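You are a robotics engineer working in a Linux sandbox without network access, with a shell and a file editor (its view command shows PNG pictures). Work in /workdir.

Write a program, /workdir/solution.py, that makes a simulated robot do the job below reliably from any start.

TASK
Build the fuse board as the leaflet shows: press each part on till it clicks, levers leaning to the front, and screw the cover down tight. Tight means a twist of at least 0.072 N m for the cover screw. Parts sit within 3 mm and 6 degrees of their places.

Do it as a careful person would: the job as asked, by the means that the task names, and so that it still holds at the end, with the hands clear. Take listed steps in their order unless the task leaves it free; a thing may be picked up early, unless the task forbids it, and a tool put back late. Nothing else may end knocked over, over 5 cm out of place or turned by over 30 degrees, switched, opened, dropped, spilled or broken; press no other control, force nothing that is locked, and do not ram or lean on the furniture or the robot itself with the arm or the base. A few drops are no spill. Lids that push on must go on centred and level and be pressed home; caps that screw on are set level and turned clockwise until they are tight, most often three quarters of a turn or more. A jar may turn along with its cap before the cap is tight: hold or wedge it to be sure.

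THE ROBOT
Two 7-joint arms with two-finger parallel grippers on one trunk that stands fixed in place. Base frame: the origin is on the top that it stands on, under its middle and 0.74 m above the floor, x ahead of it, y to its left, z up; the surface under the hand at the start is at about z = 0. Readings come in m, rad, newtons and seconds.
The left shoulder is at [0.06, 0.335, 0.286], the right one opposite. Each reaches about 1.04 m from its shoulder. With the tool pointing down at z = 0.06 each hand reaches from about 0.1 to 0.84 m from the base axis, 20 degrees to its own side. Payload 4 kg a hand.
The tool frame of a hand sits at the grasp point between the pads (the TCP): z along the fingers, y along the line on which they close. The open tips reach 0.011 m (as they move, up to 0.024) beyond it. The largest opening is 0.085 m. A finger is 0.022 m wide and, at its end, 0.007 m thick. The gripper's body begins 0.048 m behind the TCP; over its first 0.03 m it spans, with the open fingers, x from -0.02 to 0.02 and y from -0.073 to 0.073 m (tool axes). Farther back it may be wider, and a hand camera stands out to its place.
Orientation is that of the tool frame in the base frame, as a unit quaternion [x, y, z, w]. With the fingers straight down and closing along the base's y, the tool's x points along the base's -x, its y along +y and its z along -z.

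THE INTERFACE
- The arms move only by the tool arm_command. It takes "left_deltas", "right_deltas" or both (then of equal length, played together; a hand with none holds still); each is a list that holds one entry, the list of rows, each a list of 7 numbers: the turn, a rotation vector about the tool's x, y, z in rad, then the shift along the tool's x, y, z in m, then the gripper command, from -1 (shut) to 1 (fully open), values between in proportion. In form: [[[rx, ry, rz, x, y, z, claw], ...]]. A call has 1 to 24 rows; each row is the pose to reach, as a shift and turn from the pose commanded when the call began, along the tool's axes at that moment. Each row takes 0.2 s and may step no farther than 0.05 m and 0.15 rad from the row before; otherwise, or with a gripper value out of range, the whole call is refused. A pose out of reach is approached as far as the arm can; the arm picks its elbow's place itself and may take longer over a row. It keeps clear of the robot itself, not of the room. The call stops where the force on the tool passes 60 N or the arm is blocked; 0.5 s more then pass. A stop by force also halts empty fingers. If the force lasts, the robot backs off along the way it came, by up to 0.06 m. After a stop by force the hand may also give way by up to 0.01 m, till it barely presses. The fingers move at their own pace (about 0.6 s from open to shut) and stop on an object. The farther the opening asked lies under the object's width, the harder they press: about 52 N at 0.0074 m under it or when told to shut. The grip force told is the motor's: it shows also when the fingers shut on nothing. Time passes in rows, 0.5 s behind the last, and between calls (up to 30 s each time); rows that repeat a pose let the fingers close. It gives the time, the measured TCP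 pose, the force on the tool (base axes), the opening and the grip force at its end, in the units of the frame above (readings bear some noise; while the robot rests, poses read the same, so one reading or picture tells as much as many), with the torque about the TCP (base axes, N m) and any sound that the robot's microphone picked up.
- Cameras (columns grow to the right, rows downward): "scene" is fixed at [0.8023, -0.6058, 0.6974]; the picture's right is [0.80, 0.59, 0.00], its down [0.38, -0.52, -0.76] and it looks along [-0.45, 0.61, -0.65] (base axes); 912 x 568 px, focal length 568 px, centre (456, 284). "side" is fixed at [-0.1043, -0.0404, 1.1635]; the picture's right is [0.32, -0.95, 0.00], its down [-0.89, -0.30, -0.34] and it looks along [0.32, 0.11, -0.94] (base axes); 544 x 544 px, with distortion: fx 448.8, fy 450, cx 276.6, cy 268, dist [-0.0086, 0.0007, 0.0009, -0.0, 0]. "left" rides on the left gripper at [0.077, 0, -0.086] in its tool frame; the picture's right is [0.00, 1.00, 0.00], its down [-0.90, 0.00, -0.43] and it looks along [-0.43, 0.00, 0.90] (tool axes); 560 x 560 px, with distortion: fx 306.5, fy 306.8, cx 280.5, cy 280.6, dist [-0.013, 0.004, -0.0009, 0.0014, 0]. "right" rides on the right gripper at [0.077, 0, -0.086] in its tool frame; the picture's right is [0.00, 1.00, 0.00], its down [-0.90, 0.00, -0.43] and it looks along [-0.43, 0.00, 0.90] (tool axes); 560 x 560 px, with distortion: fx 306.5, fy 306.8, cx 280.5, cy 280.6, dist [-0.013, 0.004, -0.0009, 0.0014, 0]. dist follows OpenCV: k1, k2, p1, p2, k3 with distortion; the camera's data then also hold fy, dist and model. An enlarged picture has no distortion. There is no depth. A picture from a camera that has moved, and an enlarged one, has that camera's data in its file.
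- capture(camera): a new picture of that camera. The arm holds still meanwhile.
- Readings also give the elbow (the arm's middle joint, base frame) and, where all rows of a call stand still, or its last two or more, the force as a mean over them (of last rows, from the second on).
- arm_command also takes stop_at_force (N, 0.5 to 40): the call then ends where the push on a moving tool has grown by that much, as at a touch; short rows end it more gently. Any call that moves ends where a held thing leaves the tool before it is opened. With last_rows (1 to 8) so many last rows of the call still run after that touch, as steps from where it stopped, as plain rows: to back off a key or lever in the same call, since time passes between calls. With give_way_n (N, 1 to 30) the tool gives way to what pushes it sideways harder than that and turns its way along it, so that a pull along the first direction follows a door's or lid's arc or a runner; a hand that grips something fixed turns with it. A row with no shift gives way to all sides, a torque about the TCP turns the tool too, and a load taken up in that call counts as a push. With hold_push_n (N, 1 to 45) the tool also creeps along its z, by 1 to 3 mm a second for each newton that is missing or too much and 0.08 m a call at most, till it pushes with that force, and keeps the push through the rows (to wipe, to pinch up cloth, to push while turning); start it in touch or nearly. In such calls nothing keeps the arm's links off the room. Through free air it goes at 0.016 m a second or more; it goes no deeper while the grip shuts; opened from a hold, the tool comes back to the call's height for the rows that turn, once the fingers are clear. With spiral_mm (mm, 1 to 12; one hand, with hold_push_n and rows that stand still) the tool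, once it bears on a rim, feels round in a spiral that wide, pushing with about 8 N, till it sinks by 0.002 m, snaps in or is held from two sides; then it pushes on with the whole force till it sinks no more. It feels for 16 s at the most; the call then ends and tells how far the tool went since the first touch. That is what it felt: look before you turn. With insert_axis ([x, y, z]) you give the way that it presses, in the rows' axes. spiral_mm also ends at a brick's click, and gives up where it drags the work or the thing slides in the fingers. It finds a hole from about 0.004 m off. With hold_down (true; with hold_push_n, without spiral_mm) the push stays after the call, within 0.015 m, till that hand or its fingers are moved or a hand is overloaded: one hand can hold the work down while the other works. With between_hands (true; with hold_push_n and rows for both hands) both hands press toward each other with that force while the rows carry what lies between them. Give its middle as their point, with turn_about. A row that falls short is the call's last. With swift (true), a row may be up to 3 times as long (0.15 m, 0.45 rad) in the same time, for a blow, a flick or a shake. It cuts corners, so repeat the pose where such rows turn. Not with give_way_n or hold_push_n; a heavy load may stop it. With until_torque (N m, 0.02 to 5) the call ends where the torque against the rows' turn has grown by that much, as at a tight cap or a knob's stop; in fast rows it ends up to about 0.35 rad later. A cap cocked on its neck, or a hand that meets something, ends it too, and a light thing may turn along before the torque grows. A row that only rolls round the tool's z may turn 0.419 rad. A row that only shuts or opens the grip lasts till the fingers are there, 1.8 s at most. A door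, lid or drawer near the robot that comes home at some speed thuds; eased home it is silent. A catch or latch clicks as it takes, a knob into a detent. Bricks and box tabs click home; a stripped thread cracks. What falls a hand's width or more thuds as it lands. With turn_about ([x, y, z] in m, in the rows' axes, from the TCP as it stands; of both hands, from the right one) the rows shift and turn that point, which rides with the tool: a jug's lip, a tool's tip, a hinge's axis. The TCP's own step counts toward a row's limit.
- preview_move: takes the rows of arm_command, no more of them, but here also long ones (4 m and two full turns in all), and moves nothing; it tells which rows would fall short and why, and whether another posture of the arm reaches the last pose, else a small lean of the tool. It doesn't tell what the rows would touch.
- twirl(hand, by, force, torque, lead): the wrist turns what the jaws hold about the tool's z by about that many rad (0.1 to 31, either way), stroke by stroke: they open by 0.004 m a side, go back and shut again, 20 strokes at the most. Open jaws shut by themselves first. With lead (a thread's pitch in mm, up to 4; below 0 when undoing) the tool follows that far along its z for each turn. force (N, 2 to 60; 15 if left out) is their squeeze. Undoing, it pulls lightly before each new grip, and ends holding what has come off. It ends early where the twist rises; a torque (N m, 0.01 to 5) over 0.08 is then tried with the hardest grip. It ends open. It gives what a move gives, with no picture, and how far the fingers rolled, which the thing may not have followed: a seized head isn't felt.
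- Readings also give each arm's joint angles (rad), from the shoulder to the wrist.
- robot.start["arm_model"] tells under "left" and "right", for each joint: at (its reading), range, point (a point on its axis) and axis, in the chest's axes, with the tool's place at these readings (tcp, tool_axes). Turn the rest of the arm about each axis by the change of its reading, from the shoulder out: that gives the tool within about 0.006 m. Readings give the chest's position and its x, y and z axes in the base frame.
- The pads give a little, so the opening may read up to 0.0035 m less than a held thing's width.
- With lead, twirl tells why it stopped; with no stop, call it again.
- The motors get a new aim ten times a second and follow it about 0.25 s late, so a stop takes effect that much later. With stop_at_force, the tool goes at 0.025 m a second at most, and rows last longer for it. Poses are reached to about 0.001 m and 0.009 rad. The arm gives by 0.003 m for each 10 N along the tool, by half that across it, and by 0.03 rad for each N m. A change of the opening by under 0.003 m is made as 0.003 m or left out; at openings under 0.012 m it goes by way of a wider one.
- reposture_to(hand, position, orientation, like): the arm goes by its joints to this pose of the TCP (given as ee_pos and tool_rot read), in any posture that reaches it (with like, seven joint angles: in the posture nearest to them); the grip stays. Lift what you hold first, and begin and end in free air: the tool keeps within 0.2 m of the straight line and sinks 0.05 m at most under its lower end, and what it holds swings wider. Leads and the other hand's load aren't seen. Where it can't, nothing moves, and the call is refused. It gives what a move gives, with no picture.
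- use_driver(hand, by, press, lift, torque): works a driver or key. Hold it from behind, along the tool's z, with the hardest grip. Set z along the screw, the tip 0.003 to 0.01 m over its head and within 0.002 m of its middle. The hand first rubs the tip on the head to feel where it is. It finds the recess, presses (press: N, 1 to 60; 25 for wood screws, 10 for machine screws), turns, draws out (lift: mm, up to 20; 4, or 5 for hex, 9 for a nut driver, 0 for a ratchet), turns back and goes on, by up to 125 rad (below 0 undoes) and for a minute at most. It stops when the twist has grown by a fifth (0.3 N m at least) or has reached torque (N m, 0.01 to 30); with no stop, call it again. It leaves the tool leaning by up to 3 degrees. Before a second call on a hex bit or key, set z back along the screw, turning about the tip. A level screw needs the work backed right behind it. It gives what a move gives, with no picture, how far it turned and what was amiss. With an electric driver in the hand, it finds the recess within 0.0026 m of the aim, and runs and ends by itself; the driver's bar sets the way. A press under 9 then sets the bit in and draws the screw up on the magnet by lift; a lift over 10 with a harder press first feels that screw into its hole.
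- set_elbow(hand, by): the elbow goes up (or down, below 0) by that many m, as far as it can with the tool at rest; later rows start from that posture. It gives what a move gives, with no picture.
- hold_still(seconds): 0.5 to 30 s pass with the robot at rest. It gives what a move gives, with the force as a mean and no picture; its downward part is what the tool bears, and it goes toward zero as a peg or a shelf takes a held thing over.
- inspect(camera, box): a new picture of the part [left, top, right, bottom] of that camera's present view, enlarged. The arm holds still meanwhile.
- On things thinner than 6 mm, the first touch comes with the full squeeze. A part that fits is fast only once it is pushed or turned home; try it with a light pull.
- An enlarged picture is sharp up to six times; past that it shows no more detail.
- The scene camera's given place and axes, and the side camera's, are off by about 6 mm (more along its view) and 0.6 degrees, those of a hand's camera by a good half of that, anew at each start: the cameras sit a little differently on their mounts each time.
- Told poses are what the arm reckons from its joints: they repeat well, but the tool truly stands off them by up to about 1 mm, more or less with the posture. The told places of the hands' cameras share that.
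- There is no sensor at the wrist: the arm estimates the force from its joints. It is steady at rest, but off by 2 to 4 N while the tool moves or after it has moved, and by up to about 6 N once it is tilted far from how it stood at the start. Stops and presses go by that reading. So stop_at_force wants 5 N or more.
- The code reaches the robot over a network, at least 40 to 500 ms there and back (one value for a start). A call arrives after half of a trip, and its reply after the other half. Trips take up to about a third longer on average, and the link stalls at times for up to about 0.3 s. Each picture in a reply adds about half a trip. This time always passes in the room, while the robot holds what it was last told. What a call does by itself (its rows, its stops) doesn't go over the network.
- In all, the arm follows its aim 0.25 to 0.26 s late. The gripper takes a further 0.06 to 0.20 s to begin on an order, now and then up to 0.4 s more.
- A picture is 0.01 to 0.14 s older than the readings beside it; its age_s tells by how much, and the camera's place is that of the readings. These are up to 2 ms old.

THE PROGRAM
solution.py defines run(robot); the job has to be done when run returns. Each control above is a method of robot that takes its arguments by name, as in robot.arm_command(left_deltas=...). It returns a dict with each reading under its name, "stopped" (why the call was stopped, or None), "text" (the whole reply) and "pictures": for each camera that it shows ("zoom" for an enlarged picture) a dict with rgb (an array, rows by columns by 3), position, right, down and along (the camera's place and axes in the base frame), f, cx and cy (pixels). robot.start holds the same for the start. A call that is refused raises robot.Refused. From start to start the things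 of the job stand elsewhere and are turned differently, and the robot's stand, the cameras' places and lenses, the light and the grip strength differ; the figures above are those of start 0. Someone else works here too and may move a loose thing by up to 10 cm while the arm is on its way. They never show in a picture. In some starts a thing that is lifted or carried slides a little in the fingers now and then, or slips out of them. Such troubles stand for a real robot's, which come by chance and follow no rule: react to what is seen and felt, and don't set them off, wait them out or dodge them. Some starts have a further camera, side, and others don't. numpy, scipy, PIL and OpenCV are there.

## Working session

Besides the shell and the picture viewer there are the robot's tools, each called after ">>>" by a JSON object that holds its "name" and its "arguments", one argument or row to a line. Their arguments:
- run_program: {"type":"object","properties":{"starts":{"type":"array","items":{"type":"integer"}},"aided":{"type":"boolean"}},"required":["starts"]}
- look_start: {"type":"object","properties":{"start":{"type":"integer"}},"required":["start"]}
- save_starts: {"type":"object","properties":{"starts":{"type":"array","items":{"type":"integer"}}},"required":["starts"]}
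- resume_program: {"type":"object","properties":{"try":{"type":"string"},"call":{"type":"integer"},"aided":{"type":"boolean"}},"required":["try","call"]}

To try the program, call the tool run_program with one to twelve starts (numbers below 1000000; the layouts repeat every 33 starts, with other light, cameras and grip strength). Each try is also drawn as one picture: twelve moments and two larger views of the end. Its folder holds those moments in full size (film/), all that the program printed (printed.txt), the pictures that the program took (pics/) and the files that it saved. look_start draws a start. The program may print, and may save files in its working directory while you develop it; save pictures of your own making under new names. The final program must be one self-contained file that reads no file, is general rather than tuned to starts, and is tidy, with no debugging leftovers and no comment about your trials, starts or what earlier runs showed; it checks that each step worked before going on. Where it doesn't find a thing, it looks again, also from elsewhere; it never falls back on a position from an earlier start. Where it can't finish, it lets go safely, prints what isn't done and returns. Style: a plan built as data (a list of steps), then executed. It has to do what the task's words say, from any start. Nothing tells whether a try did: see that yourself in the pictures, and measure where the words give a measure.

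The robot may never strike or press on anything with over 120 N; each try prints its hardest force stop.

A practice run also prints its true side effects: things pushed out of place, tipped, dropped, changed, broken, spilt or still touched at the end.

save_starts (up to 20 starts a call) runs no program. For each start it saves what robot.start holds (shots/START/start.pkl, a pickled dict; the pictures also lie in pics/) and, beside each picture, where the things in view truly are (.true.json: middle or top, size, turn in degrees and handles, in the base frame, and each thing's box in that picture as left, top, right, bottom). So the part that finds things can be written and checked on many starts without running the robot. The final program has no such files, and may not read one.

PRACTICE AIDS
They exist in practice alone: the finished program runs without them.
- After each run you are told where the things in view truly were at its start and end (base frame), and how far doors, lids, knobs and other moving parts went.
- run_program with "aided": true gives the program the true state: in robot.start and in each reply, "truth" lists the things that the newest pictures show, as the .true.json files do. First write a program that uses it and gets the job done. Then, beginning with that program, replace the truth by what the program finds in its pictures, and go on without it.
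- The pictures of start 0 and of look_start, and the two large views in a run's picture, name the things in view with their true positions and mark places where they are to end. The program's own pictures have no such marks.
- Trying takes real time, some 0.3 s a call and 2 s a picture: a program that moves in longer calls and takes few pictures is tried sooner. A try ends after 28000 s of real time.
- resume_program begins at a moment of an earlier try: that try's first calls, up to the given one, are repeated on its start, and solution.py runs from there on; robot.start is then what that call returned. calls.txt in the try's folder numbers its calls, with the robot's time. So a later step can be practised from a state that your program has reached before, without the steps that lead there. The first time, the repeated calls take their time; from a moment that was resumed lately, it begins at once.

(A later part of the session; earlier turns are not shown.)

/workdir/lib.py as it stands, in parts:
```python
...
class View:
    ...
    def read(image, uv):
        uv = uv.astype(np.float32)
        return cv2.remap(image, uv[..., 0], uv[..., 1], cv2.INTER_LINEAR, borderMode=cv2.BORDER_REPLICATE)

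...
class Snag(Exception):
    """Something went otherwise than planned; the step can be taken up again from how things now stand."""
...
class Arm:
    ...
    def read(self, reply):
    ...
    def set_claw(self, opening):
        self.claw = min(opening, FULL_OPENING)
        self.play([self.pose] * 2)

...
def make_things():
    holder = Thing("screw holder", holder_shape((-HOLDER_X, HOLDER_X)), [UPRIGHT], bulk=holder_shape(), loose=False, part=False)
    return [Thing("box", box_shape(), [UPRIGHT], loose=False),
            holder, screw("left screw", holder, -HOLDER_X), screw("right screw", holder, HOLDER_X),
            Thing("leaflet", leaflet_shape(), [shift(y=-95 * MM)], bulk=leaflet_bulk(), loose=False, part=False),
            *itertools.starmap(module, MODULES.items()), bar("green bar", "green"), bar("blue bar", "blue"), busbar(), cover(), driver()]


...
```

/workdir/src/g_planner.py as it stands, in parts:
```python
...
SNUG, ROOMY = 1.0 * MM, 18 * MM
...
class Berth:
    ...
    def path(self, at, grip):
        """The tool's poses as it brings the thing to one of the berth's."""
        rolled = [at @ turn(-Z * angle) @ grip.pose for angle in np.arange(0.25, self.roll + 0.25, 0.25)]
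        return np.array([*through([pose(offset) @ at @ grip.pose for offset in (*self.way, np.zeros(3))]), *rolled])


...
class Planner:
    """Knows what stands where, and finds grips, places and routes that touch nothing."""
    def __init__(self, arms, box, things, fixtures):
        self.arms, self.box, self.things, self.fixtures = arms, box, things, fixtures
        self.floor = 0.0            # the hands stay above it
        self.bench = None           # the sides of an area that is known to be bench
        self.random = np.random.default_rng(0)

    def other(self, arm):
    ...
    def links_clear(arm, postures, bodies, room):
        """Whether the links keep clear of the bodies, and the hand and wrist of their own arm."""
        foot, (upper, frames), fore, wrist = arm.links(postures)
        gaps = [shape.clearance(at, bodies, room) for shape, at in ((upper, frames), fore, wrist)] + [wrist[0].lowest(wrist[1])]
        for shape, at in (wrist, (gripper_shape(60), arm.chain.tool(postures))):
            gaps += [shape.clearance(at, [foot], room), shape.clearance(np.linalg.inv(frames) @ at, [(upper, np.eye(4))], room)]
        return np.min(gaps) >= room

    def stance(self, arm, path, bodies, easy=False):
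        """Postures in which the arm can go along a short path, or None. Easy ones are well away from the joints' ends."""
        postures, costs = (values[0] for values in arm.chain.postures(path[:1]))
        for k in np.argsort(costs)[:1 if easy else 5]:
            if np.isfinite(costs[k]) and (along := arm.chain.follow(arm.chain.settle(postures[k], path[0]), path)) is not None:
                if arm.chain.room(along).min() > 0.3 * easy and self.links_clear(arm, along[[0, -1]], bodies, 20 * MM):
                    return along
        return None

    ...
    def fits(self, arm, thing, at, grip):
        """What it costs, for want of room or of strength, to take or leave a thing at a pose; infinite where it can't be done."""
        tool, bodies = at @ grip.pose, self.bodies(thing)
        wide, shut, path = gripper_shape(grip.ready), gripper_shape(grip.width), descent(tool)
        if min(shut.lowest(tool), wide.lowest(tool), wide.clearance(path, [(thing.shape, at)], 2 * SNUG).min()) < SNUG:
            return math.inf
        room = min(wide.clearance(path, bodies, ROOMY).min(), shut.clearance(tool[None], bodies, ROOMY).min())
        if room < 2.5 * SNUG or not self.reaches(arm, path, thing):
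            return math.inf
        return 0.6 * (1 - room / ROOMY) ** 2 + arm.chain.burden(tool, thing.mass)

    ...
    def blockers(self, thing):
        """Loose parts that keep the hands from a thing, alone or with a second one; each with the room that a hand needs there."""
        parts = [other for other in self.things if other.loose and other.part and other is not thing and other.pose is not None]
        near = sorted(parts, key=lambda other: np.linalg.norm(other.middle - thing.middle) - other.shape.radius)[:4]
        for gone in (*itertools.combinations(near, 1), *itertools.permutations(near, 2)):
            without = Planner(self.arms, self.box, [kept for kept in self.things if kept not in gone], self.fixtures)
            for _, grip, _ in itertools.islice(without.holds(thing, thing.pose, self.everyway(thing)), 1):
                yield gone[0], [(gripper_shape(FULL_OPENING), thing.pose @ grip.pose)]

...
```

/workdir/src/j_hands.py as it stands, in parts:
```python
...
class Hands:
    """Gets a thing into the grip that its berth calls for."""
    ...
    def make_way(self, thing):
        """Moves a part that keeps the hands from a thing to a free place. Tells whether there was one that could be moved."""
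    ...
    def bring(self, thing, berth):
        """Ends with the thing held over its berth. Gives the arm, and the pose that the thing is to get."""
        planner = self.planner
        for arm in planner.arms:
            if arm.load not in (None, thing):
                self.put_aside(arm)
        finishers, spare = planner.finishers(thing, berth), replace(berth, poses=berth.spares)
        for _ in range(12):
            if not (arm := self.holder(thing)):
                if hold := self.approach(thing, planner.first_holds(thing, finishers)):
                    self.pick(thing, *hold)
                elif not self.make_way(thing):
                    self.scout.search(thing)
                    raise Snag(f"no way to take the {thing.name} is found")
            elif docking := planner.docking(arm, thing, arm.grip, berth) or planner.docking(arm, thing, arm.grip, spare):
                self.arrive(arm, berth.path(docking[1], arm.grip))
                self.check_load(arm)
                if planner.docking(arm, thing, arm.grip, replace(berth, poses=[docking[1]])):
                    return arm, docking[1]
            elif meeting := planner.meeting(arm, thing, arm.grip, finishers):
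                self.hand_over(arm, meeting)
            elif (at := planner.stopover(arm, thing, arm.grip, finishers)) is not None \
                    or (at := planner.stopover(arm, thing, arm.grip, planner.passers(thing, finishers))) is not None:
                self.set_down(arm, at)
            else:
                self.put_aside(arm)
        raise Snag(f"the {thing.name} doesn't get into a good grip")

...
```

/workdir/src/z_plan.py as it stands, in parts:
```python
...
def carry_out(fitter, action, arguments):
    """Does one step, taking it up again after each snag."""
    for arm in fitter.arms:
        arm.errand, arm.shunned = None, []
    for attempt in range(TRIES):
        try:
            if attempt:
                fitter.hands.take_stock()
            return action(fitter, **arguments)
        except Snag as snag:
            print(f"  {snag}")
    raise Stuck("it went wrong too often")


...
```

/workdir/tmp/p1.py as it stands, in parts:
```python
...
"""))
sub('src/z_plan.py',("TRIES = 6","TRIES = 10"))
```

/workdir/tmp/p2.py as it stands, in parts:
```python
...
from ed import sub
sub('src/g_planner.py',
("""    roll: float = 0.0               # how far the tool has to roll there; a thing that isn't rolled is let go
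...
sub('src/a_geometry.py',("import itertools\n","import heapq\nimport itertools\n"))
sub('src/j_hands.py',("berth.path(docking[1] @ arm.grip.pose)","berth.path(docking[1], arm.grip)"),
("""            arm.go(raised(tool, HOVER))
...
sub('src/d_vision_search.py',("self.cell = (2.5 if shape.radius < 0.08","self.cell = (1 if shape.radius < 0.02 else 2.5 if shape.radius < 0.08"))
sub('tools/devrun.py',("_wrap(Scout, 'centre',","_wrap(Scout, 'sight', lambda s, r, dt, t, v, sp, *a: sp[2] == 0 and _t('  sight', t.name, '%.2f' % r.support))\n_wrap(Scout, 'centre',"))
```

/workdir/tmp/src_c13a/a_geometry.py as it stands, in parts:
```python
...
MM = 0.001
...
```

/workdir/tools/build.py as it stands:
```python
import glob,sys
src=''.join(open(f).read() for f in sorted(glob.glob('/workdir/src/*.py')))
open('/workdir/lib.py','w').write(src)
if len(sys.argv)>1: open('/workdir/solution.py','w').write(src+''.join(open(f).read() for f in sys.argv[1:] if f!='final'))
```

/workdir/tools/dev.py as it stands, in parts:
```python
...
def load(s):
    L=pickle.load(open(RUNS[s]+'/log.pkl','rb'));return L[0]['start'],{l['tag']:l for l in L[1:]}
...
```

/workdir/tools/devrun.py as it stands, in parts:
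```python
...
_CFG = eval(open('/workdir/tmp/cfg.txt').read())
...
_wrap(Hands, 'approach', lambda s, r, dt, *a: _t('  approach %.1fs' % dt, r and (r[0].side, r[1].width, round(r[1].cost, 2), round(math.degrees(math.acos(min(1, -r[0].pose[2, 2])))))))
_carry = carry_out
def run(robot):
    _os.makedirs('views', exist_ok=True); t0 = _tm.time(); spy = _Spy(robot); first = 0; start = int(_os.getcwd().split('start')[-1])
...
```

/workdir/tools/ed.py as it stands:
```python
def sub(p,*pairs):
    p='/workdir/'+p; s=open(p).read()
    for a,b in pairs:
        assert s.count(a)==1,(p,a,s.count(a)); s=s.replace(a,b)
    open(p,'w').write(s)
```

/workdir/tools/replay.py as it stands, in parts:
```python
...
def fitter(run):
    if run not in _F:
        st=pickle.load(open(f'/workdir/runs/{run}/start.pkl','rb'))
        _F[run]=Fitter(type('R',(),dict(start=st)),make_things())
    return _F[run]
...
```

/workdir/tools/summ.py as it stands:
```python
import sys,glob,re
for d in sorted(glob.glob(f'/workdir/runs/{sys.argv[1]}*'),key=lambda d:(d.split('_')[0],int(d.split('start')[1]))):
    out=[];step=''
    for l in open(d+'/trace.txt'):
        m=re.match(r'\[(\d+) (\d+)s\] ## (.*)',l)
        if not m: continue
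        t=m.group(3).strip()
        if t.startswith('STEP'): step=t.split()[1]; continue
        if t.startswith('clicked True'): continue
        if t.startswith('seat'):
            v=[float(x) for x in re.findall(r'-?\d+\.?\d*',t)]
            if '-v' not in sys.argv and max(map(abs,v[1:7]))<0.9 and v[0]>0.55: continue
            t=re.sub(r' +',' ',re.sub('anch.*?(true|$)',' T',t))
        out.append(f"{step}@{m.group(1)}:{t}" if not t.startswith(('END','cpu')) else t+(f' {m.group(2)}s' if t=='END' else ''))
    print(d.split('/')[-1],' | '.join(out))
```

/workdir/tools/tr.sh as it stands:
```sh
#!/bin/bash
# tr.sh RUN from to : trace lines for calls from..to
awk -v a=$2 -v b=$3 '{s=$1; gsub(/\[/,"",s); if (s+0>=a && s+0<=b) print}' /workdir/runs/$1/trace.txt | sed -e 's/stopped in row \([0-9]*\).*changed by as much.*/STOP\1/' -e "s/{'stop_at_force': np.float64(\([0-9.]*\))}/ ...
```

```bash
cd /workdir; W=200 tools/tr.sh 052_start314 212 262 | grep -v "look "; echo; W=200 tools/tr.sh 052_start201 520 560 | grep -v "look \|mv [0-9]* "
```

```text
[212 497s] r mv 15 saf9 [376.1 -279.5 73.9] F [2. -1. -0.1] op 60.0 g 0.0
[213 499s] r mv 2 [376.3 -279.6 74.2] F [0.5 -1. -0.2] op 44.8 g 58.5
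[214 501s] r mv 5 [376.1 -279.7 134.5] F [2.7 0.2 -0.8] op 44.8 g 58.3
[215 501s] in hand 0.0s surge module support 0.86 [0. 0.6 -0.1] [0.3 -0.1 0.1]
[216 506s] r mv 16 [255. 92.1 176.9] F [0.9 0. -1.3] op 44.8 g 58.3 q [0.6 0.7 -0.9 1.6 0.6 1.1 -0.1]
[217 506s] in hand 0.0s surge module support 0.79 [-0.1 0.6 -0. ] [0.3 -0.1 0.1]
[218 511s] l mv 11 [484.9 252.8 305.6] F [-1.5 -1.5 -0.9] op 84.7 g 0.2 q [0.3 0.6 0.2 1.1 -0.1 1.8 -1.4]
[219 513s] l mv 8 [397.4 130.8 156.9] F [-0.4 -1.7 -1.4] op 84.7 g 0.0 q [0.3 0.8 0.2 1.5 -0.6 1.6 -1.9]
[219 513s] helper ('left', array([0.4, -0.6, -0.7]))
[220 513s] in hand 0.0s surge module support 0.77 [-0. 0.6 -0.1] [0.3 -0.1 0.1]
[221 513s] gauge 0.74 [-5.8 -0.2 94.1] [-0.3 -0. 0.1] anch [-0.4 0.7 0.1] [-0.2 -0.3 0.6] true [-5.7 -0.3 93.9]
[222 516s] r mv 1 [256.1 91.1 175. ] F [1.8 0.7 -0.3] op 44.8 g 58.2
[223 517s] r mv 1 [254.1 91.2 174.6] F [2.5 0.6 -1.3] op 44.8 g 58.6
[224 518s] r mv 1 [254. 90.9 175.1] F [2.7 0.6 -1. ] op 44.8 g 58.6
[225 520s] r mv 1 [254.8 91.9 174.6] F [1.9 -0.4 -1.4] op 44.8 g 58.1
[226 521s] r mv 1 [254.9 91.6 175. ] F [2.9 0.9 -2.3] op 44.8 g 57.9
[227 525s] r mv 16 saf9 [254.5 90.8 112.2] F [2.4 -1.4 -0.9] op 44.8 g 58.2
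[228 526s] r mv 2 saf9 [254.5 87.4 108.1] F [0.9 0.5 0.6] op 44.8 g 58.3
[229 528s] r mv 4 saf9 [255.2 87.2 95.3] F [3.3 6.2 -0.5] op 44.8 g 58.3 STOP4
[230 530s] r mv 6 [255.4 85.3 177.2] F [0.9 -0.6 -2.5] op 44.8 g 57.9
[230 530s] ## the surge module met something 13 mm above its place
[231 532s] l mv 2 [397.3 130.7 156.7] F [-0.6 -1.8 -1.3] op 84.7 g 0.1
[232 533s] r mv 2 [255. 85.6 177. ] F [1. -0.5 -2.6] op 44.8 g 57.7
[233 536s] l mv 11 [535.2 325.9 388.9] F [-1.6 -0.2 -1.2] op 84.7 g 0.1 q [0.2 0.4 0.2 1. 0.1 1.7 -1. ]
[234 540s] l mv 8 [621.1 448.3 533.7] F [-2.5 3.6 1.2] op 84.7 g 0.1 q [-0.1 0.2 0.1 1. -0. 1.3 0. ]
[235 541s] r mv 2 [255.2 92.4 174.6] F [2.5 0. -1. ] op 44.8 g 58.4
[236 541s] in hand 0.0s surge module support 0.81 [0. 0.6 -0.2] [0.4 -0.2 0.1]
[237 546s] l mv 11 [464.6 312.1 272.6] F [-1.1 0. -1.2] op 84.7 g 0.0 q [-0.6 0.4 -0.1 1.7 -0.7 1.4 1.8]
[238 548s] l mv 8 [365.3 225.7 103. ] F [-1.3 -0.1 -1.2] op 84.7 g 0.1 q [-0.4 0.9 -0.3 1.7 -0.4 1.3 2.3]
[238 548s] helper ('left', array([0.6, -0.6, -0.5]))
[239 548s] in hand 0.1s surge module support 0.80 [0.1 0.7 -0.2] [0.4 -0.3 0.2]
[240 548s] gauge 0.74 [-5.4 0.1 91.6] [0.4 0.1 0.2] anch [0.3 -0.1 0.1] [0. 0.5 0.5] true [-5.7 -0.3 91.9]
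[241 552s] r mv 1 [255.5 91.8 176.3] F [2.5 1. 0.1] op 44.8 g 58.5
[242 556s] r mv 16 saf9 [255.2 93. 111.9] F [1.1 -0.3 0.1] op 44.8 g 58.1
[243 557s] r mv 2 saf9 [256.3 87.1 108.8] F [2.5 2.5 0.4] op 44.8 g 58.2
[244 559s] r mv 4 saf9 [255.3 87.5 93.6] F [0.4 0.8 -0.6] op 44.8 g 58.6
[245 559s] in hand 0.1s surge module support 0.84 [-0. 0.6 0. ] [0.3 -0.3 0.2]
[246 559s] gauge 0.80 [-0.8 0.3 10.4] [0.2 0.2 0.1] anch [-0.2 0.5 0.1] [-0. 0.4 0.5] true [-0.7 0.7 9.8]
[247 562s] r mv 1 [255.6 87.4 94.7] F [2.8 2.8 -1.2] op 44.8 g 58.4
[248 563s] r mv 1 [255.3 87.2 93.9] F [2.9 3.1 -0.7] op 44.8 g 58.6
[249 563s] in hand 0.1s surge module support 0.85 [-0. 0.6 -0. ] [0.3 -0.2 0.2]
[250 563s] gauge 0.81 [-0.8 0.1 10.7] [-0. 0.4 0.1] anch [-0.1 0.5 0. ] [-0. 0.4 0.4] true [-0.7 0.7 10.8]
[251 566s] r mv 1 [255.5 87.4 93.8] F [3.4 3.2 -1.3] op 44.8 g 58.4
[252 567s] r mv 1 [254.8 87.8 94.1] F [2.6 4.2 -0.7] op 44.8 g 58.0
[253 568s] r mv 1 [255.2 87.3 94. ] F [2.2 5.3 -1.4] op 44.8 g 58.2
[254 568s] in hand 0.1s surge module support 0.84 [0. 0.6 0.1] [0.3 -0.4 0.2]
[255 568s] gauge 0.81 [-0.7 -0.1 11.1] [-0. 0.2 0.1] anch [-0.4 0.3 0.2] [-0. 0.4 0.4] true [-0.7 -0.3 10.8]
[256 571s] r mv 1 [255.3 87.2 94.5] F [1.8 6.5 -1.5] op 44.8 g 58.5
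[257 573s] r mv 12 saf7 [255. 87.5 90.7] F [0.9 0.6 0.6] op 44.8 g 58.7 STOP6
[257 573s] touched 7.8
[258 574s] r mv 1 [254.8 87.7 90.6] F [-0.3 1.9 0.1] op 44.8 g 58.1
[259 576s] r mv 1 [254.9 87.6 90.7] F [-1.2 2.3 0.1] op 44.8 g 58.4
[260 577s] r mv 1 [254.9 87.6 90.9] F [-0.5 4.2 -0.9] op 44.8 g 57.8
[261 578s] r mv 1 [256.1 87.1 91. ] F [-0.4 4.4 -1.4] op 44.8 g 58.4
[262 579s] r mv 1 [256.1 87. 90.7] F [1.6 4.4 6.4] op 44.8 g 58.1

[524 883s] ## STEP 12 press on the busbar
[528 895s] approach 0.7s ('left', 10, 1.61, 42)
[529 895s] find 0.3s busbar:0.78@[158.6 388.6 9.5]
[534 903s] in hand 0.1s busbar support 0.80 [0.7 -0.2 0.6] [-0.5 -0. -0.2]
[534 903s] route 4.8s NONE
[536 914s] route 3.3s NONE
[536 914s] ## no route for the left arm
[545 933s] in hand 0.0s busbar support 0.80 [1.3 -0.2 -1. ] [-0.4 -0.4 0.3]
[556 954s] in hand 0.3s busbar support 0.72 [-0.1 -0.2 -1.2] [-0.5 0.7 0.1]
[558 961s] helper ('left', array([0.5, -0.3, -0.8]))
[559 961s] in hand 0.3s busbar support 0.75 [-0.2 -0.2 -1. ] [-0.8 0.6 0.2]
[560 961s] gauge 0.77 [-0.2 0.6 50.3] [0.1 0.1 0.1] anch [0.1 0.8 0.4] [-0. 0.6 0.5] true [-0.1 0.3 50. ]
```

```bash
cd /workdir; W=200 tools/tr.sh 052_start206 780 955 | grep -v "look \|mv [0-9]* " | tail -32; W=200 tools/tr.sh 052_start206 868 884;  echo; W=200 tools/tr.sh 052_start313 1095 1135 | grep -v "look \|mv [0-9]* "
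```

```text
[782 1482s] landed [-0.1 0.4 -0.2]
[791 1496s] stroke 270 False seats 10 tip [-0. 0.3 -1.8] head 7.0 recess [0.2 0.4]
[801 1512s] landed [0.7 0.2 -1.5]
[810 1526s] stroke 270 False seats 19 tip [-0.1 -0.1 -2.1] head 7.0 recess [0.4 0.2]
[820 1543s] landed [0. -0.5 -2.2]
[829 1557s] stroke 270 False seats 28 tip [0.9 0.1 -2.9] head 7.0 recess [0.3 0.1]
[839 1574s] landed [-0.1 -0.4 -3. ]
[848 1587s] stroke 270 False seats 37 tip [0.2 0.1 -3. ] head 6.4 recess [0.2 -0.1]
[858 1604s] landed [0.5 -0.6 -3.8]
[867 1618s] stroke 270 False seats 44 tip [2.5 -1.7 -3. ] head 3.3 recess [-0. -0.3]
[877 1634s] landed [0.4 0.1 -3.5]
[882 1642s] ## the screwdriver has slid off the left screw
[887 1649s] in hand 0.4s screwdriver support 0.72 [-1.2 0.2 11.6] [0.4 2.6 0.3]
[889 1656s] helper ('left', array([0. , -0.8, -0.5]))
[890 1656s] in hand 0.4s screwdriver support 0.73 [-1.4 0.1 11.7] [0.4 2.7 0.4]
[892 1656s] gauge 0.75 [-0.9 4.3 34.5] [1.1 0.3 0.2] anch [0.1 -0.8 -0.2] [-0.5 -0.1 -0.6] true [-0.1 5.6 36.1]
[899 1663s] in hand 0.4s screwdriver support 0.65 [-1.3 0.1 11.6] [0.4 2.6 0.5]
[901 1663s] gauge 0.71 [0.1 0.2 11.5] [0.1 -0. -0. ] anch [0.4 -0.1 -0.1] [0.7 -0. 0.4] true [-0.1 3.6 11.1]
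[903 1666s] in hand 0.4s screwdriver support 0.65 [-1.3 0.2 11.7] [0.2 2.8 0.5]
[905 1666s] gauge 0.72 [0.1 0.3 10.5] [0.3 -0.1 0.1] anch [0.3 0.3 -0. ] [-0.4 0. -0.5] true [-0.1 3.6 9.1]
[908 1675s] touched 0.1
[909 1677s] landed [0. 0.7 0. ]
[918 1691s] stroke 270 False seats 9 tip [-0.2 0. -0.7] head 2.7 recess [-0.2 0.6]
[927 1707s] landed [-0.1 0.7 -0.5]
[936 1720s] stroke 270 False seats 18 tip [-0.5 -0.1 -1.2] head 2.7 recess [-0.2 0.6]
[943 1734s] landed [-0. 0.7 -1.2]
[951 1746s] stroke 180 True seats 24 tip [0.2 -0.2 -1.5] head 2.7 recess [-0.3 0.6]
[952 1747s] ## wound 24 max 0.62
[953 1748s] ## tight at 0.52 N m
[953 1748s] ## STEP 17 tighten the right screw
[868 1618s] r mv 1 [316.4 207.6 246.9] F [-0.3 -2.3 10.6] op 31.6 g 55.8
[869 1620s] r mv 2 [315. 208.8 249.2] F [0.3 -0.7 -1.1] op 31.6 g 55.7
[870 1620s] r mv 1 [314.5 208.6 254.4] F [0. 1. -2.4] op 31.6 g 55.5
[871 1624s] r mv 17 [315.5 205.6 253.5] F [2.2 -0.2 -1.2] op 31.6 g 56.3 q [1.1 0.7 -0.1 1. 0.1 1.4 0.2]
[872 1629s] r mv 17 [317.5 208.4 253.7] F [0.7 -0.6 -1.8] op 31.6 g 56.1 q [0.9 0.8 -0.6 0.9 0.4 1.5 2.3]
[873 1630s] r mv 1 [316.3 208.2 253.5] F [0.6 -0.6 -1.7] op 31.6 g 55.6
[874 1630s] r mv 1 [317.2 209.5 253.2] F [1.2 -1.6 -2.5] op 31.6 g 56.1
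[875 1631s] r mv 1 [316.5 209.4 252.6] F [1.1 -0.8 -1.8] op 31.6 g 55.9
[876 1632s] r mv 1 [316.5 209.4 252.5] F [1.1 -0.9 -1.7] op 31.6 g 55.7
[877 1634s] r mv 7 {'hold_push_n': 12} [317. 209. 246.4] F [-0.1 -2.1 12.3] op 31.6 g 55.8 Tz 0.07 q [0.9 0.8 -0.6 0.9 0.4 1.5 2.3]
[877 1634s] landed [0.4 0.1 -3.5]
[878 1636s] r mv 4 {'hold_push_n': 12} [317. 208.6 246.4] F [0.8 -2.3 12.2] op 31.6 g 55.4 Tz 0.02
[879 1637s] r mv 4 {'hold_push_n': 12} [316.6 208.6 246.4] F [0.3 -1.3 11.3] op 31.6 g 55.4 Tz -0.05
[880 1639s] r mv 4 {'hold_push_n': 12} [317.1 208.5 246.2] F [1.9 1.2 10.5] op 31.6 g 55.5 Tz -0.04
[881 1640s] r mv 4 {'hold_push_n': 12} [316.6 208.2 246. ] F [2.3 0.9 12.9] op 31.6 g 55.9 Tz 0.17
[882 1642s] r mv 3 [316.1 206.1 274.2] F [1.9 -1.2 0.1] op 31.6 g 55.5
[882 1642s] ## the screwdriver has slid off the left screw
[883 1643s] l mv 2 [621.6 447.8 536. ] F [-0.9 1.2 0.7] op 85.1 g 0.1
[884 1644s] r mv 2 [316. 206.4 274.4] F [1.9 -1.1 0.1] op 31.6 g 55.9

[1095 1885s] ## tight at 0.45 N m
[1095 1885s] ## STEP 18 put the screwdriver back
[1101 1898s] in hand 0.3s screwdriver support 0.66 [3.4 -0.1 12.1] [-0.3 0.9 0.1]
[1101 1898s] ## the screwdriver has slid too far to be handed over
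[1111 1922s] in hand 0.4s screwdriver support 0.63 [3.4 -0.2 12.2] [-0.2 1.3 0.1]
[1121 1945s] in hand 0.4s screwdriver support 0.68 [1.2 -0.3 -0.8] [0.1 -2.8 0. ]
[1123 1947s] in hand 0.4s screwdriver support 0.69 [0.8 -0.2 -0.5] [0.1 -4.2 0.1]
[1129 1958s] find 0.1s screwdriver:0.67@[622.4 -178.3 11.5]
[1129 1958s] ## STEP 19 take the hands away
[1132 1968s] ## END
[1132 1968s] ## cpu 180 wall 2830 mem 369
```

```bash
cd /workdir; grep -h "## " runs/04[3-9]*/trace.txt runs/052*/trace.txt | grep -v "STEP\|seat\|touched\|wound\|tight\|cpu\|END" | sed -e 's/^\[[^]]*\] ## //' -e 's/stopped in row/row/' -e 's/; the commanded.*//' -e 's/[0-9]* mm/N mm/' -e 's/(\(left\|right\) hand)//' | sort | uniq -c | sort -rn | cut -c1-150
```

```text
     17   the grey breaker is not as it was
     13   the left screw is not as it was
     10   the purple breaker didn't click
     10   the isolator is not as it was
      9   the blank didn't click
      9   no way to take the left screw is found
      8 STUCK it went wrong too often
      8   the green bar can't be made out in the hand
      7   the green bar is not as it was
      6   the isolator doesn't get into a good grip
      5   the screwdriver has slid off the right screw
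      5   the blue bar is not as it was
      5   the blank is not as it was
      4   the screwdriver has slid off the left screw
      3   the surge module wasn't lifted: row 5 : the held thing left the tool
      3   the surge module has slid in the fingers
      3   the right arm was stopped: row 6 : the arm was blocked
      3   the right arm was stopped: row 5 : the arm was blocked
      3   no way to take the grey breaker is found
      2   the yellow breaker has slid in the fingers
      2   the screwdriver doesn't get into a good grip
      2   the right arm was stopped: row 5 : the held thing left the tool
      2   the isolator wasn't lifted: row 5 : the held thing left the tool
      2   the hand met something over the isolator
      2   the green breaker wasn't lifted: row 5 : the held thing left the tool
      2   the earth leakage trip is not as it was
      2   the busbar has slid in the fingers
      2   the blue breaker is not as it was
      2   something is under the isolator
      1 STUCK the green bar can't be found
      1 STUCK the cover can't be found
      1   the yellow breaker wasn't lifted: row 5 : the held thing left the tool
      1   the yellow breaker is not as it was
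      1   the yellow breaker can't be made out in the hand
      1   the surge module wasn't lifted: row 4 : the held thing left the tool
      1   the surge module met something N mm above its place
      1   the surge module is not as it was
      1   the screwdriver has slid too far to be handed over
      1   the right arm was stopped: row 8 : the held thing left the tool
      1   the left screw is no longer held as it was
      1   the left arm was stopped: row 4 : the held thing left the tool
      1   the hand met something over the yellow breaker
      1   the green bar wasn't lifted: row 5 : the held thing left the tool
      1   the green bar is no longer held as it was
      1   the fingers shut to N mm at the busbar
      1   the fingers shut to N mm at the blue bar
      1   the earth leakage trip wasn't lifted: row 5 : the held thing left the tool
      1   the earth leakage trip doesn't get into a good grip
      1   the cover wasn't lifted: row 5 : the held thing left the tool
      1   the cover doesn't sit in its place
      1   the busbar wasn't lifted: row 5 : the held thing left the tool
      1   the busbar is not as it was
      1   the busbar can't be made out in the hand
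      1   the blank has slid in the fingers
      1   no way to take the green bar is found
      1   no route for the right arm
      1   no route for the left arm
```

```bash
cd /workdir; python - <<'EOF'
import sys; sys.path.insert(0,'tools')
from ed import sub
sub('src/g_planner.py',('''        self.bench = None           # the sides of an area that is known to be bench
''','''        self.bench = None           # the sides of an area that is known to be bench
        self.care = 1.0             # the share of the usual distances that is kept; less where nothing else will do
'''),('''self.links_clear(arm, along[[0, -1]], bodies, 20 * MM):''','''self.links_clear(arm, along[[0, -1]], bodies, 20 * MM * self.care):'''),
('''busy, ROOMY).min() > 10 * MM \\''','''busy, ROOMY).min() > 10 * MM * self.care \\'''),
('''if room < 2.5 * SNUG or not''','''if room < 2.5 * SNUG * self.care or not'''),
('''            without = Planner(self.arms, self.box, [kept for kept in self.things if kept not in gone], self.fixtures)
''','''            without = copy(self)
            without.things = [kept for kept in self.things if kept not in gone]
'''))
sub('src/j_hands.py',('''                elif not self.make_way(thing):
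''','''                elif not self.make_way(thing):
                    planner.care = max(planner.care - 0.3, 0.4)
'''))
sub('src/z_plan.py',('''    for arm in fitter.arms:
        arm.errand, arm.shunned = None, []
''','''    fitter.planner.care = 1.0
    for arm in fitter.arms:
        arm.errand, arm.shunned = None, []
'''))
s=open('tools/devrun.py').read()
s=s.replace("_carry = carry_out\n",'''_DROP = dict(_CFG.get('drop', {}))
def _drop(arm):
    name = arm.load.name; _DROP[name] -= 1
    arm.set_claw(arm.opening + 8); arm.set_claw(0)
    raise Snag(f'INJECTED drop of {name}')
_oldcheck = Hands.check_load
def _check(self, arm):
    if _DROP.get(arm.load.name, 0) > 0 and _sys._getframe(1).f_code.co_name == _CFG.get('dropat', 'pick'): _drop(arm)
    return _oldcheck(self, arm)
Hands.check_load = _check
_carry = carry_out
''')
open('tools/devrun.py','w').write(s)
EOF
head -30 src/a_geometry.py
```

```text
"""Builds the fuse board.

The hands' cameras find the things by fitting their shapes to the pictures. A planner picks grips and routes that touch
nothing, and each part is guided to its place against the box. The job is the list of steps in make_plan; a step that
hits a snag is taken up again from how things then stand.
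"""

import heapq
import itertools
import math
from contextlib import suppress
from dataclasses import dataclass, field, replace
from functools import cache, cached_property, partial

import cv2
import numpy as np
from scipy.optimize import least_squares
from scipy.spatial import ConvexHull
from scipy.spatial.transform import Rotation

MM = 0.001
DEG = math.pi / 180
X, Y, Z = np.eye(3)


# ---------------------------------------------------------------- poses (4 x 4 matrices)

def unit(v):
    v = np.asarray(v, float)
    return v / (np.linalg.norm(v, axis=-1, keepdims=True) + 1e-12)
```

```bash
cd /workdir; python - <<'EOF'
import sys; sys.path.insert(0,'tools')
from ed import sub
sub('src/a_geometry.py',('from dataclasses import','from copy import copy\nfrom dataclasses import'))
sub('tools/devrun.py',('''    arm.set_claw(arm.opening + 8); arm.set_claw(0)
''','''    if 'screw' in name and 'driver' not in name: arm.load.nest = next(t for t in make_things() if t.name == name).nest and (_ST['fitter'].things['screw holder'], next(t for t in make_things() if t.name == name).nest[1])
    arm.set_claw(arm.opening + 8); arm.set_claw(0)
'''))
EOF
echo "dict(steps=[0,14,15],drop={'left screw':1,'right screw':1})" > tmp/cfg.txt; python tools/build.py tools/devrun.py
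```

```text
(no output)
```

>>> {"name": "run_program", "arguments": {
  "starts": [1,2,3,7,10,16],
  "aided": true
}}

```text
start 1: the program ran to its end; ended at 3607 s after 1271 calls; force stops 0; side effects: none; picture: runs/053_start1/film.png
truly, at the start (base frame, m): fuse board cover middle [0.362, 0.391, 0.025], turned -90.0 degrees; blank module middle [0.341, -0.151, 0.036], turned -87.0 degrees; green breaker middle [0.128, -0.168, 0.041], turned -99.0 degrees; yellow breaker middle [0.283, -0.331, 0.041], turned -109.0 degrees; grey breaker middle [0.125, -0.235, 0.041], turned -99.0 degrees; blue breaker middle [0.2, -0.111, 0.041], turned -71.0 degrees; purple breaker middle [0.229, -0.208, 0.041], turned -120.0 degrees; earth leakage trip middle [0.219, -0.421, 0.018], turned -146.0 degrees; surge module middle [0.372, -0.282, 0.037], turned -86.0 degrees; main isolator middle [0.455, -0.198, 0.018], turned -32.0 degrees; busbar middle [0.098, 0.208, 0.01], turned 40.0 degrees; green terminal bar middle [0.607, -0.187, 0.008], turned -53.0 degrees; blue terminal bar middle [0.141, 0.013, 0.008], turned 5.0 degrees; cover screw middle [0.225, 0.342, 0.016], turned -90.0 degrees; cover screw middle [0.225, 0.298, 0.016], turned -90.0 degrees; leaflet middle [0.65, 0.093, 0.133], turned -91.0 degrees
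truly, at the end (base frame, m): fuse board cover middle [0.362, 0.391, 0.025], turned -90.0 degrees; blank module middle [0.341, -0.151, 0.036], turned -87.0 degrees; green breaker middle [0.128, -0.168, 0.041], turned -99.0 degrees; yellow breaker middle [0.283, -0.331, 0.041], turned -109.0 degrees; grey breaker middle [0.125, -0.235, 0.041], turned -99.0 degrees; blue breaker middle [0.2, -0.111, 0.041], turned -71.0 degrees; purple breaker middle [0.229, -0.208, 0.041], turned -120.0 degrees; earth leakage trip middle [0.219, -0.421, 0.018], turned -146.0 degrees; surge module middle [0.372, -0.282, 0.037], turned -86.0 degrees; main isolator middle [0.455, -0.198, 0.018], turned -32.0 degrees; busbar middle [0.586, 0.392, 0.015], turned -121.0 degrees; green terminal bar middle [0.607, -0.187, 0.008], turned -53.0 degrees; blue terminal bar middle [0.141, 0.013, 0.008], turned 5.0 degrees; cover screw middle [0.23, 0.348, 0.018], turned -56.0 degrees; cover screw middle [0.224, 0.294, 0.018], turned -129.0 degrees
STUCK it went wrong too often

start 2: the program ran to its end; ended at 826 s after 367 calls; force stops 0; side effects: none; picture: runs/053_start2/film.png
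truly, at the start (base frame, m): fuse board cover middle [0.412, 0.334, 0.025], turned -92.0 degrees; blank module middle [0.375, -0.196, 0.036], turned -75.0 degrees; green breaker middle [0.233, -0.275, 0.041], turned -100.0 degrees; yellow breaker middle [0.198, -0.434, 0.041], turned -94.0 degrees; grey breaker middle [0.213, -0.375, 0.041], turned -101.0 degrees; blue breaker middle [0.242, -0.199, 0.041], turned -108.0 degrees; purple breaker middle [0.188, -0.325, 0.041], turned -103.0 degrees; earth leakage trip middle [0.279, -0.537, 0.018], turned -151.0 degrees; surge module middle [0.348, -0.389, 0.037], turned -57.0 degrees; main isolator middle [0.089, -0.132, 0.018], turned -78.0 degrees; busbar middle [0.107, 0.158, 0.01], turned 146.0 degrees; green terminal bar middle [0.644, -0.378, 0.008], turned 103.0 degrees; blue terminal bar middle [0.542, -0.357, 0.008], turned -10.0 degrees; leaflet middle [0.654, -0.06, 0.133], turned -92.0 degrees; green screwdriver middle [0.49, -0.024, 0.015], turned -101.0 degrees
truly, at the end (base frame, m): fuse board cover middle [0.501, 0.335, 0.025], turned 90.0 degrees; blank module middle [0.375, -0.196, 0.036], turned -75.0 degrees; green breaker middle [0.233, -0.275, 0.041], turned -100.0 degrees; yellow breaker middle [0.198, -0.434, 0.041], turned -94.0 degrees; grey breaker middle [0.213, -0.375, 0.041], turned -101.0 degrees; blue breaker middle [0.242, -0.199, 0.041], turned -108.0 degrees; purple breaker middle [0.188, -0.325, 0.041], turned -103.0 degrees; earth leakage trip middle [0.279, -0.537, 0.018], turned -151.0 degrees; surge module middle [0.348, -0.389, 0.037], turned -57.0 degrees; main isolator middle [0.079, -0.155, 0.041], turned 30.0 degrees; busbar middle [0.107, 0.158, 0.01], turned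 146.0 degrees; green terminal bar middle [0.644, -0.378, 0.008], turned 103.0 degrees; blue terminal bar middle [0.542, -0.357, 0.008], turned -10.0 degrees
STUCK it went wrong too often

start 3: the program ran to its end; ended at 3574 s after 1117 calls; force stops 0; side effects: none; picture: runs/053_start3/film.png
truly, at the start (base frame, m): fuse board cover middle [0.395, 0.533, 0.025], turned -98.0 degrees; blank module middle [0.304, 0.006, 0.036], turned -102.0 degrees; green breaker middle [0.224, -0.078, 0.041], turned -102.0 degrees; yellow breaker middle [0.243, -0.276, 0.041], turned -64.0 degrees; grey breaker middle [0.138, -0.168, 0.041], turned -63.0 degrees; blue breaker middle [0.156, 0.034, 0.041], turned -82.0 degrees; purple breaker middle [0.252, -0.166, 0.041], turned -69.0 degrees; earth leakage trip middle [0.5, -0.293, 0.018], turned -133.0 degrees; surge module middle [0.363, -0.221, 0.037], turned -85.0 degrees; main isolator middle [0.476, -0.136, 0.018], turned 134.0 degrees; busbar middle [0.158, 0.389, 0.01], turned -84.0 degrees; green terminal bar middle [0.417, -0.01, 0.008], turned -62.0 degrees; blue terminal bar middle [0.114, 0.178, 0.008], turned -103.0 degrees; leaflet middle [0.649, 0.211, 0.133], turned -88.0 degrees; green screwdriver middle [0.502, 0.194, 0.015], turned -92.0 degrees
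truly, at the end (base frame, m): fuse board cover middle [0.395, 0.533, 0.025], turned -98.0 degrees; blank module middle [0.304, 0.006, 0.036], turned -102.0 degrees; green breaker middle [0.224, -0.078, 0.041], turned -102.0 degrees; yellow breaker middle [0.243, -0.276, 0.041], turned -64.0 degrees; grey breaker middle [0.138, -0.168, 0.041], turned -63.0 degrees; blue breaker middle [0.156, 0.034, 0.041], turned -82.0 degrees; purple breaker middle [0.252, -0.166, 0.041], turned -69.0 degrees; earth leakage trip middle [0.5, -0.293, 0.018], turned -133.0 degrees; surge module middle [0.363, -0.221, 0.037], turned -85.0 degrees; main isolator middle [0.476, -0.136, 0.018], turned 134.0 degrees; busbar middle [0.22, 0.649, 0.01], turned -150.0 degrees; green terminal bar middle [0.417, -0.01, 0.008], turned -62.0 degrees; blue terminal bar middle [0.114, 0.178, 0.008], turned -103.0 degrees
STUCK it went wrong too often

start 7: the program ran to its end; ended at 2664 s after 937 calls; force stops 0; side effects: none; picture: runs/053_start7/film.png
truly, at the start (base frame, m): fuse board cover middle [0.405, 0.391, 0.025], turned -87.0 degrees; blank module middle [0.311, -0.21, 0.036], turned -95.0 degrees; green breaker middle [0.212, -0.167, 0.041], turned -96.0 degrees; yellow breaker middle [0.218, -0.368, 0.041], turned -112.0 degrees; grey breaker middle [0.333, -0.336, 0.041], turned -82.0 degrees; blue breaker middle [0.359, -0.123, 0.041], turned -60.0 degrees; purple breaker middle [0.25, -0.272, 0.041], turned -88.0 degrees; earth leakage trip middle [0.088, -0.168, 0.018], turned -7.0 degrees; surge module middle [0.464, -0.32, 0.037], turned -104.0 degrees; main isolator middle [0.466, -0.212, 0.018], turned 153.0 degrees; busbar middle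 [0.136, 0.513, 0.01], turned 64.0 degrees; green terminal bar middle [0.358, -0.273, 0.008], turned 9.0 degrees; blue terminal bar middle [0.479, -0.112, 0.008], turned -178.0 degrees; cover screw middle [0.225, 0.342, 0.016], turned -90.0 degrees; cover screw middle [0.225, 0.298, 0.016], turned -90.0 degrees; leaflet middle [0.631, 0.147, 0.133], turned -89.0 degrees
truly, at the end (base frame, m): fuse board cover middle [0.405, 0.391, 0.025], turned -87.0 degrees; blank module middle [0.311, -0.21, 0.036], turned -95.0 degrees; green breaker middle [0.212, -0.167, 0.041], turned -96.0 degrees; yellow breaker middle [0.218, -0.368, 0.041], turned -112.0 degrees; grey breaker middle [0.333, -0.336, 0.041], turned -82.0 degrees; blue breaker middle [0.359, -0.123, 0.041], turned -60.0 degrees; purple breaker middle [0.25, -0.272, 0.041], turned -88.0 degrees; earth leakage trip middle [0.088, -0.168, 0.018], turned -7.0 degrees; surge module middle [0.464, -0.32, 0.037], turned -104.0 degrees; main isolator middle [0.466, -0.212, 0.018], turned 153.0 degrees; busbar middle [0.558, 0.482, 0.01], turned 67.0 degrees; green terminal bar middle [0.358, -0.273, 0.008], turned 9.0 degrees; blue terminal bar middle [0.479, -0.112, 0.008], turned -178.0 degrees; cover screw middle [0.225, 0.341, 0.016], turned -83.0 degrees; cover screw middle [0.225, 0.297, 0.016], turned -89.0 degrees
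STUCK it went wrong too often

start 10: the program ran to its end; ended at 529 s after 208 calls; force stops 0; side effects: none; picture: runs/053_start10/film.png
truly, at the start (base frame, m): fuse board cover middle [0.359, 0.484, 0.025], turned -93.0 degrees; blank module middle [0.294, -0.18, 0.036], turned -70.0 degrees; green breaker middle [0.133, -0.107, 0.041], turned -88.0 degrees; yellow breaker middle [0.083, -0.174, 0.041], turned -128.0 degrees; grey breaker middle [0.229, -0.263, 0.041], turned -86.0 degrees; blue breaker middle [0.238, -0.082, 0.041], turned -54.0 degrees; purple breaker middle [0.189, -0.158, 0.041], turned -104.0 degrees; earth leakage trip middle [0.193, -0.382, 0.018], turned -92.0 degrees; surge module middle [0.323, -0.301, 0.037], turned -91.0 degrees; main isolator middle [0.41, -0.139, 0.018], turned 150.0 degrees; busbar middle [0.029, 0.446, 0.01], turned -78.0 degrees; green terminal bar middle [0.478, -0.246, 0.008], turned 130.0 degrees; blue terminal bar middle [0.398, -0.044, 0.008], turned -165.0 degrees; cover screw middle [0.175, 0.392, 0.016], turned -90.0 degrees; cover screw middle [0.175, 0.348, 0.016], turned -90.0 degrees; leaflet middle [0.607, 0.121, 0.133], turned -91.0 degrees
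truly, at the end (base frame, m): fuse board cover middle [0.359, 0.484, 0.025], turned -93.0 degrees; blank module middle [0.294, -0.18, 0.036], turned -70.0 degrees; green breaker middle [0.133, -0.107, 0.041], turned -88.0 degrees; yellow breaker middle [0.083, -0.174, 0.041], turned -128.0 degrees; grey breaker middle [0.229, -0.263, 0.041], turned -86.0 degrees; blue breaker middle [0.238, -0.082, 0.041], turned -54.0 degrees; purple breaker middle [0.189, -0.158, 0.041], turned -104.0 degrees; earth leakage trip middle [0.193, -0.382, 0.018], turned -92.0 degrees; surge module middle [0.323, -0.301, 0.037], turned -91.0 degrees; main isolator middle [0.41, -0.139, 0.018], turned 150.0 degrees; busbar middle [0.029, 0.446, 0.01], turned -78.0 degrees; green terminal bar middle [0.478, -0.246, 0.008], turned 130.0 degrees; blue terminal bar middle [0.398, -0.044, 0.008], turned -165.0 degrees; cover screw middle [0.175, 0.392, 0.016], turned -90.0 degrees; cover screw middle [0.175, 0.348, 0.016], turned -93.0 degrees
STUCK it went wrong too often

start 16: the program ran to its end; ended at 1879 s after 748 calls; force stops 0; side effects: none; picture: runs/053_start16/film.png
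truly, at the start (base frame, m): fuse board cover middle [0.902, -0.116, 0.025], turned 180.0 degrees; blank module middle [0.285, 0.055, 0.036], turned -179.0 degrees; green breaker middle [0.328, 0.1, 0.041], turned -173.0 degrees; yellow breaker middle [0.126, 0.016, 0.041], turned -178.0 degrees; grey breaker middle [0.183, 0.038, 0.041], turned 154.0 degrees; blue breaker middle [0.38, 0.045, 0.041], turned -178.0 degrees; purple breaker middle [0.242, 0.093, 0.041], turned -175.0 degrees; earth leakage trip middle [0.426, 0.04, 0.041], turned 1.0 degrees; surge module middle [0.154, -0.097, 0.037], turned -172.0 degrees; main isolator middle [0.437, 0.216, 0.018], turned -11.0 degrees; busbar middle [0.972, 0.027, 0.01], turned -1.0 degrees; green terminal bar middle [0.376, -0.132, 0.008], turned 6.0 degrees; blue terminal bar middle [0.237, -0.147, 0.008], turned 72.0 degrees; cover screw middle [0.842, 0.074, 0.016], turned -180.0 degrees; cover screw middle [0.798, 0.074, 0.016], turned -180.0 degrees; leaflet middle [0.572, -0.343, 0.133], turned 179.0 degrees
truly, at the end (base frame, m): fuse board cover middle [0.902, -0.116, 0.025], turned 180.0 degrees; blank module middle [0.285, 0.055, 0.036], turned -179.0 degrees; green breaker middle [0.328, 0.1, 0.041], turned -173.0 degrees; yellow breaker middle [0.126, 0.016, 0.041], turned -178.0 degrees; grey breaker middle [0.183, 0.038, 0.041], turned 154.0 degrees; blue breaker middle [0.38, 0.045, 0.041], turned -178.0 degrees; purple breaker middle [0.242, 0.093, 0.041], turned -175.0 degrees; earth leakage trip middle [0.361, -0.051, 0.041], turned -120.0 degrees; surge module middle [0.154, -0.097, 0.037], turned -172.0 degrees; main isolator middle [0.437, 0.216, 0.018], turned -11.0 degrees; busbar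 middle [0.972, 0.027, 0.01], turned -1.0 degrees; green terminal bar middle [0.359, -0.155, 0.008], turned 60.0 degrees; blue terminal bar middle [0.237, -0.147, 0.008], turned 72.0 degrees; cover screw middle [0.842, 0.074, 0.016], turned -178.0 degrees; cover screw middle [0.798, 0.075, 0.016], turned -180.0 degrees
STUCK it went wrong too often
```

```bash
cd /workdir; python tools/summ.py 053 | cut -c1-1100
```

```text
053_start1 14@60:INJECTED drop of left screw | 14@93:INJECTED drop of right screw | 14@161:the busbar is not as it was | 14@248:the busbar wasn't lifted: stopped in row 5 (right hand): the held thing left the tool; the commanded pose is now the measured one | 14@452:the left screw doesn't get into a good grip | 14@616:the busbar wasn't lifted: stopped in row 5 (right hand): the held thing left the tool; the commanded pose is now the measured one | 14@662:something is under the busbar | 14@868:the left screw doesn't get into a good grip | 14@1083:the left screw doesn't get into a good grip | 14@1265:the busbar wasn't lifted: stopped in row 5 (left hand): the held thing left the tool; the commanded pose is now the measured one | 14@1265:STUCK it went wrong too often | cpu 1605 wall 5138 mem 378
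053_start2 14@57:INJECTED drop of left screw | 14@160:the left screw is not as it was | 14@177:no way to take the left screw is found | 14@212:the left screw is not as it was | 14@245:no way to take the left screw is found | 14@304:the left screw is not as it was | 14@313:no way to take the left screw is found | 14@318:no way to take the left screw is found | 14@323:no way to take the left screw is found | 14@365:no way to take the left screw is found | 14@365:STUCK it went wrong too often | cpu 181 wall 1026 mem 369
053_start3 14@57:INJECTED drop of left screw | 14@73:the left screw is not as it was | 14@110:the left screw is not as it was | 14@174:no way to take the left screw is found | 14@181:no way to take the left screw is found | 14@365:the left screw doesn't get into a good grip | 14@550:the left screw doesn't get into a good grip | 14@734:the left screw doesn't get into a good grip | 14@918:the left screw doesn't get into a good grip | 14@1114:the left screw doesn't get into a good grip | 14@1114:STUCK it went wrong too often | cpu 2616 wall 5992 mem 377
053_start7 14@60:INJECTED drop of left screw | 14@126:no way to take the left screw is found | 14@148:no way to take the left screw is found | 14@178:INJECTED drop of right screw | 14@319:the busbar wasn't lifted: stopped in row 4 (left hand): the held thing left the tool; the commanded pose is now the measured one | 14@334:the busbar wasn't lifted: stopped in row 5 (left hand): the held thing left the tool; the commanded pose is now the measured one | 14@537:the left screw doesn't get into a good grip | 14@738:the left screw doesn't get into a good grip | 14@922:the left screw doesn't get into a good grip | 14@932:the busbar wasn't lifted: stopped in row 5 (left hand): the held thing left the tool; the commanded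 pose is now the measured one | 14@932:STUCK it went wrong too often | cpu 1280 wall 3973 mem 365
053_start10 14@61:INJECTED drop of left screw | 14@77:no way to take the left screw is found | 14@83:no way to take the left screw is found | 14@91:no way to take the left screw is found | 14@128:no way to take the left screw is found | 14@144:no way to take the left screw is found | 14@169:no way to take the left screw is found | 14@188:no way to take the left screw is found | 14@193:no way to take the left screw is found | 14@205:no way to take the left screw is found | 14@205:STUCK it went wrong too often | cpu 200 wall 772 mem 366
053_start16 14@47:the left screw is not as it was | 14@58:INJECTED drop of left screw | 14@72:no way to take the left screw is found | 14@142:no way to take the left screw is found | 14@150:no way to take the left screw is found | 14@163:INJECTED drop of right screw | 14@178:the right screw is not as it was | 14@366:the left screw doesn't get into a good grip | 14@551:the left screw doesn't get into a good grip | 14@746:the left screw doesn't get into a good grip | 14@746:STUCK it went wrong too often | cpu 819 wall 2770 mem 395
```

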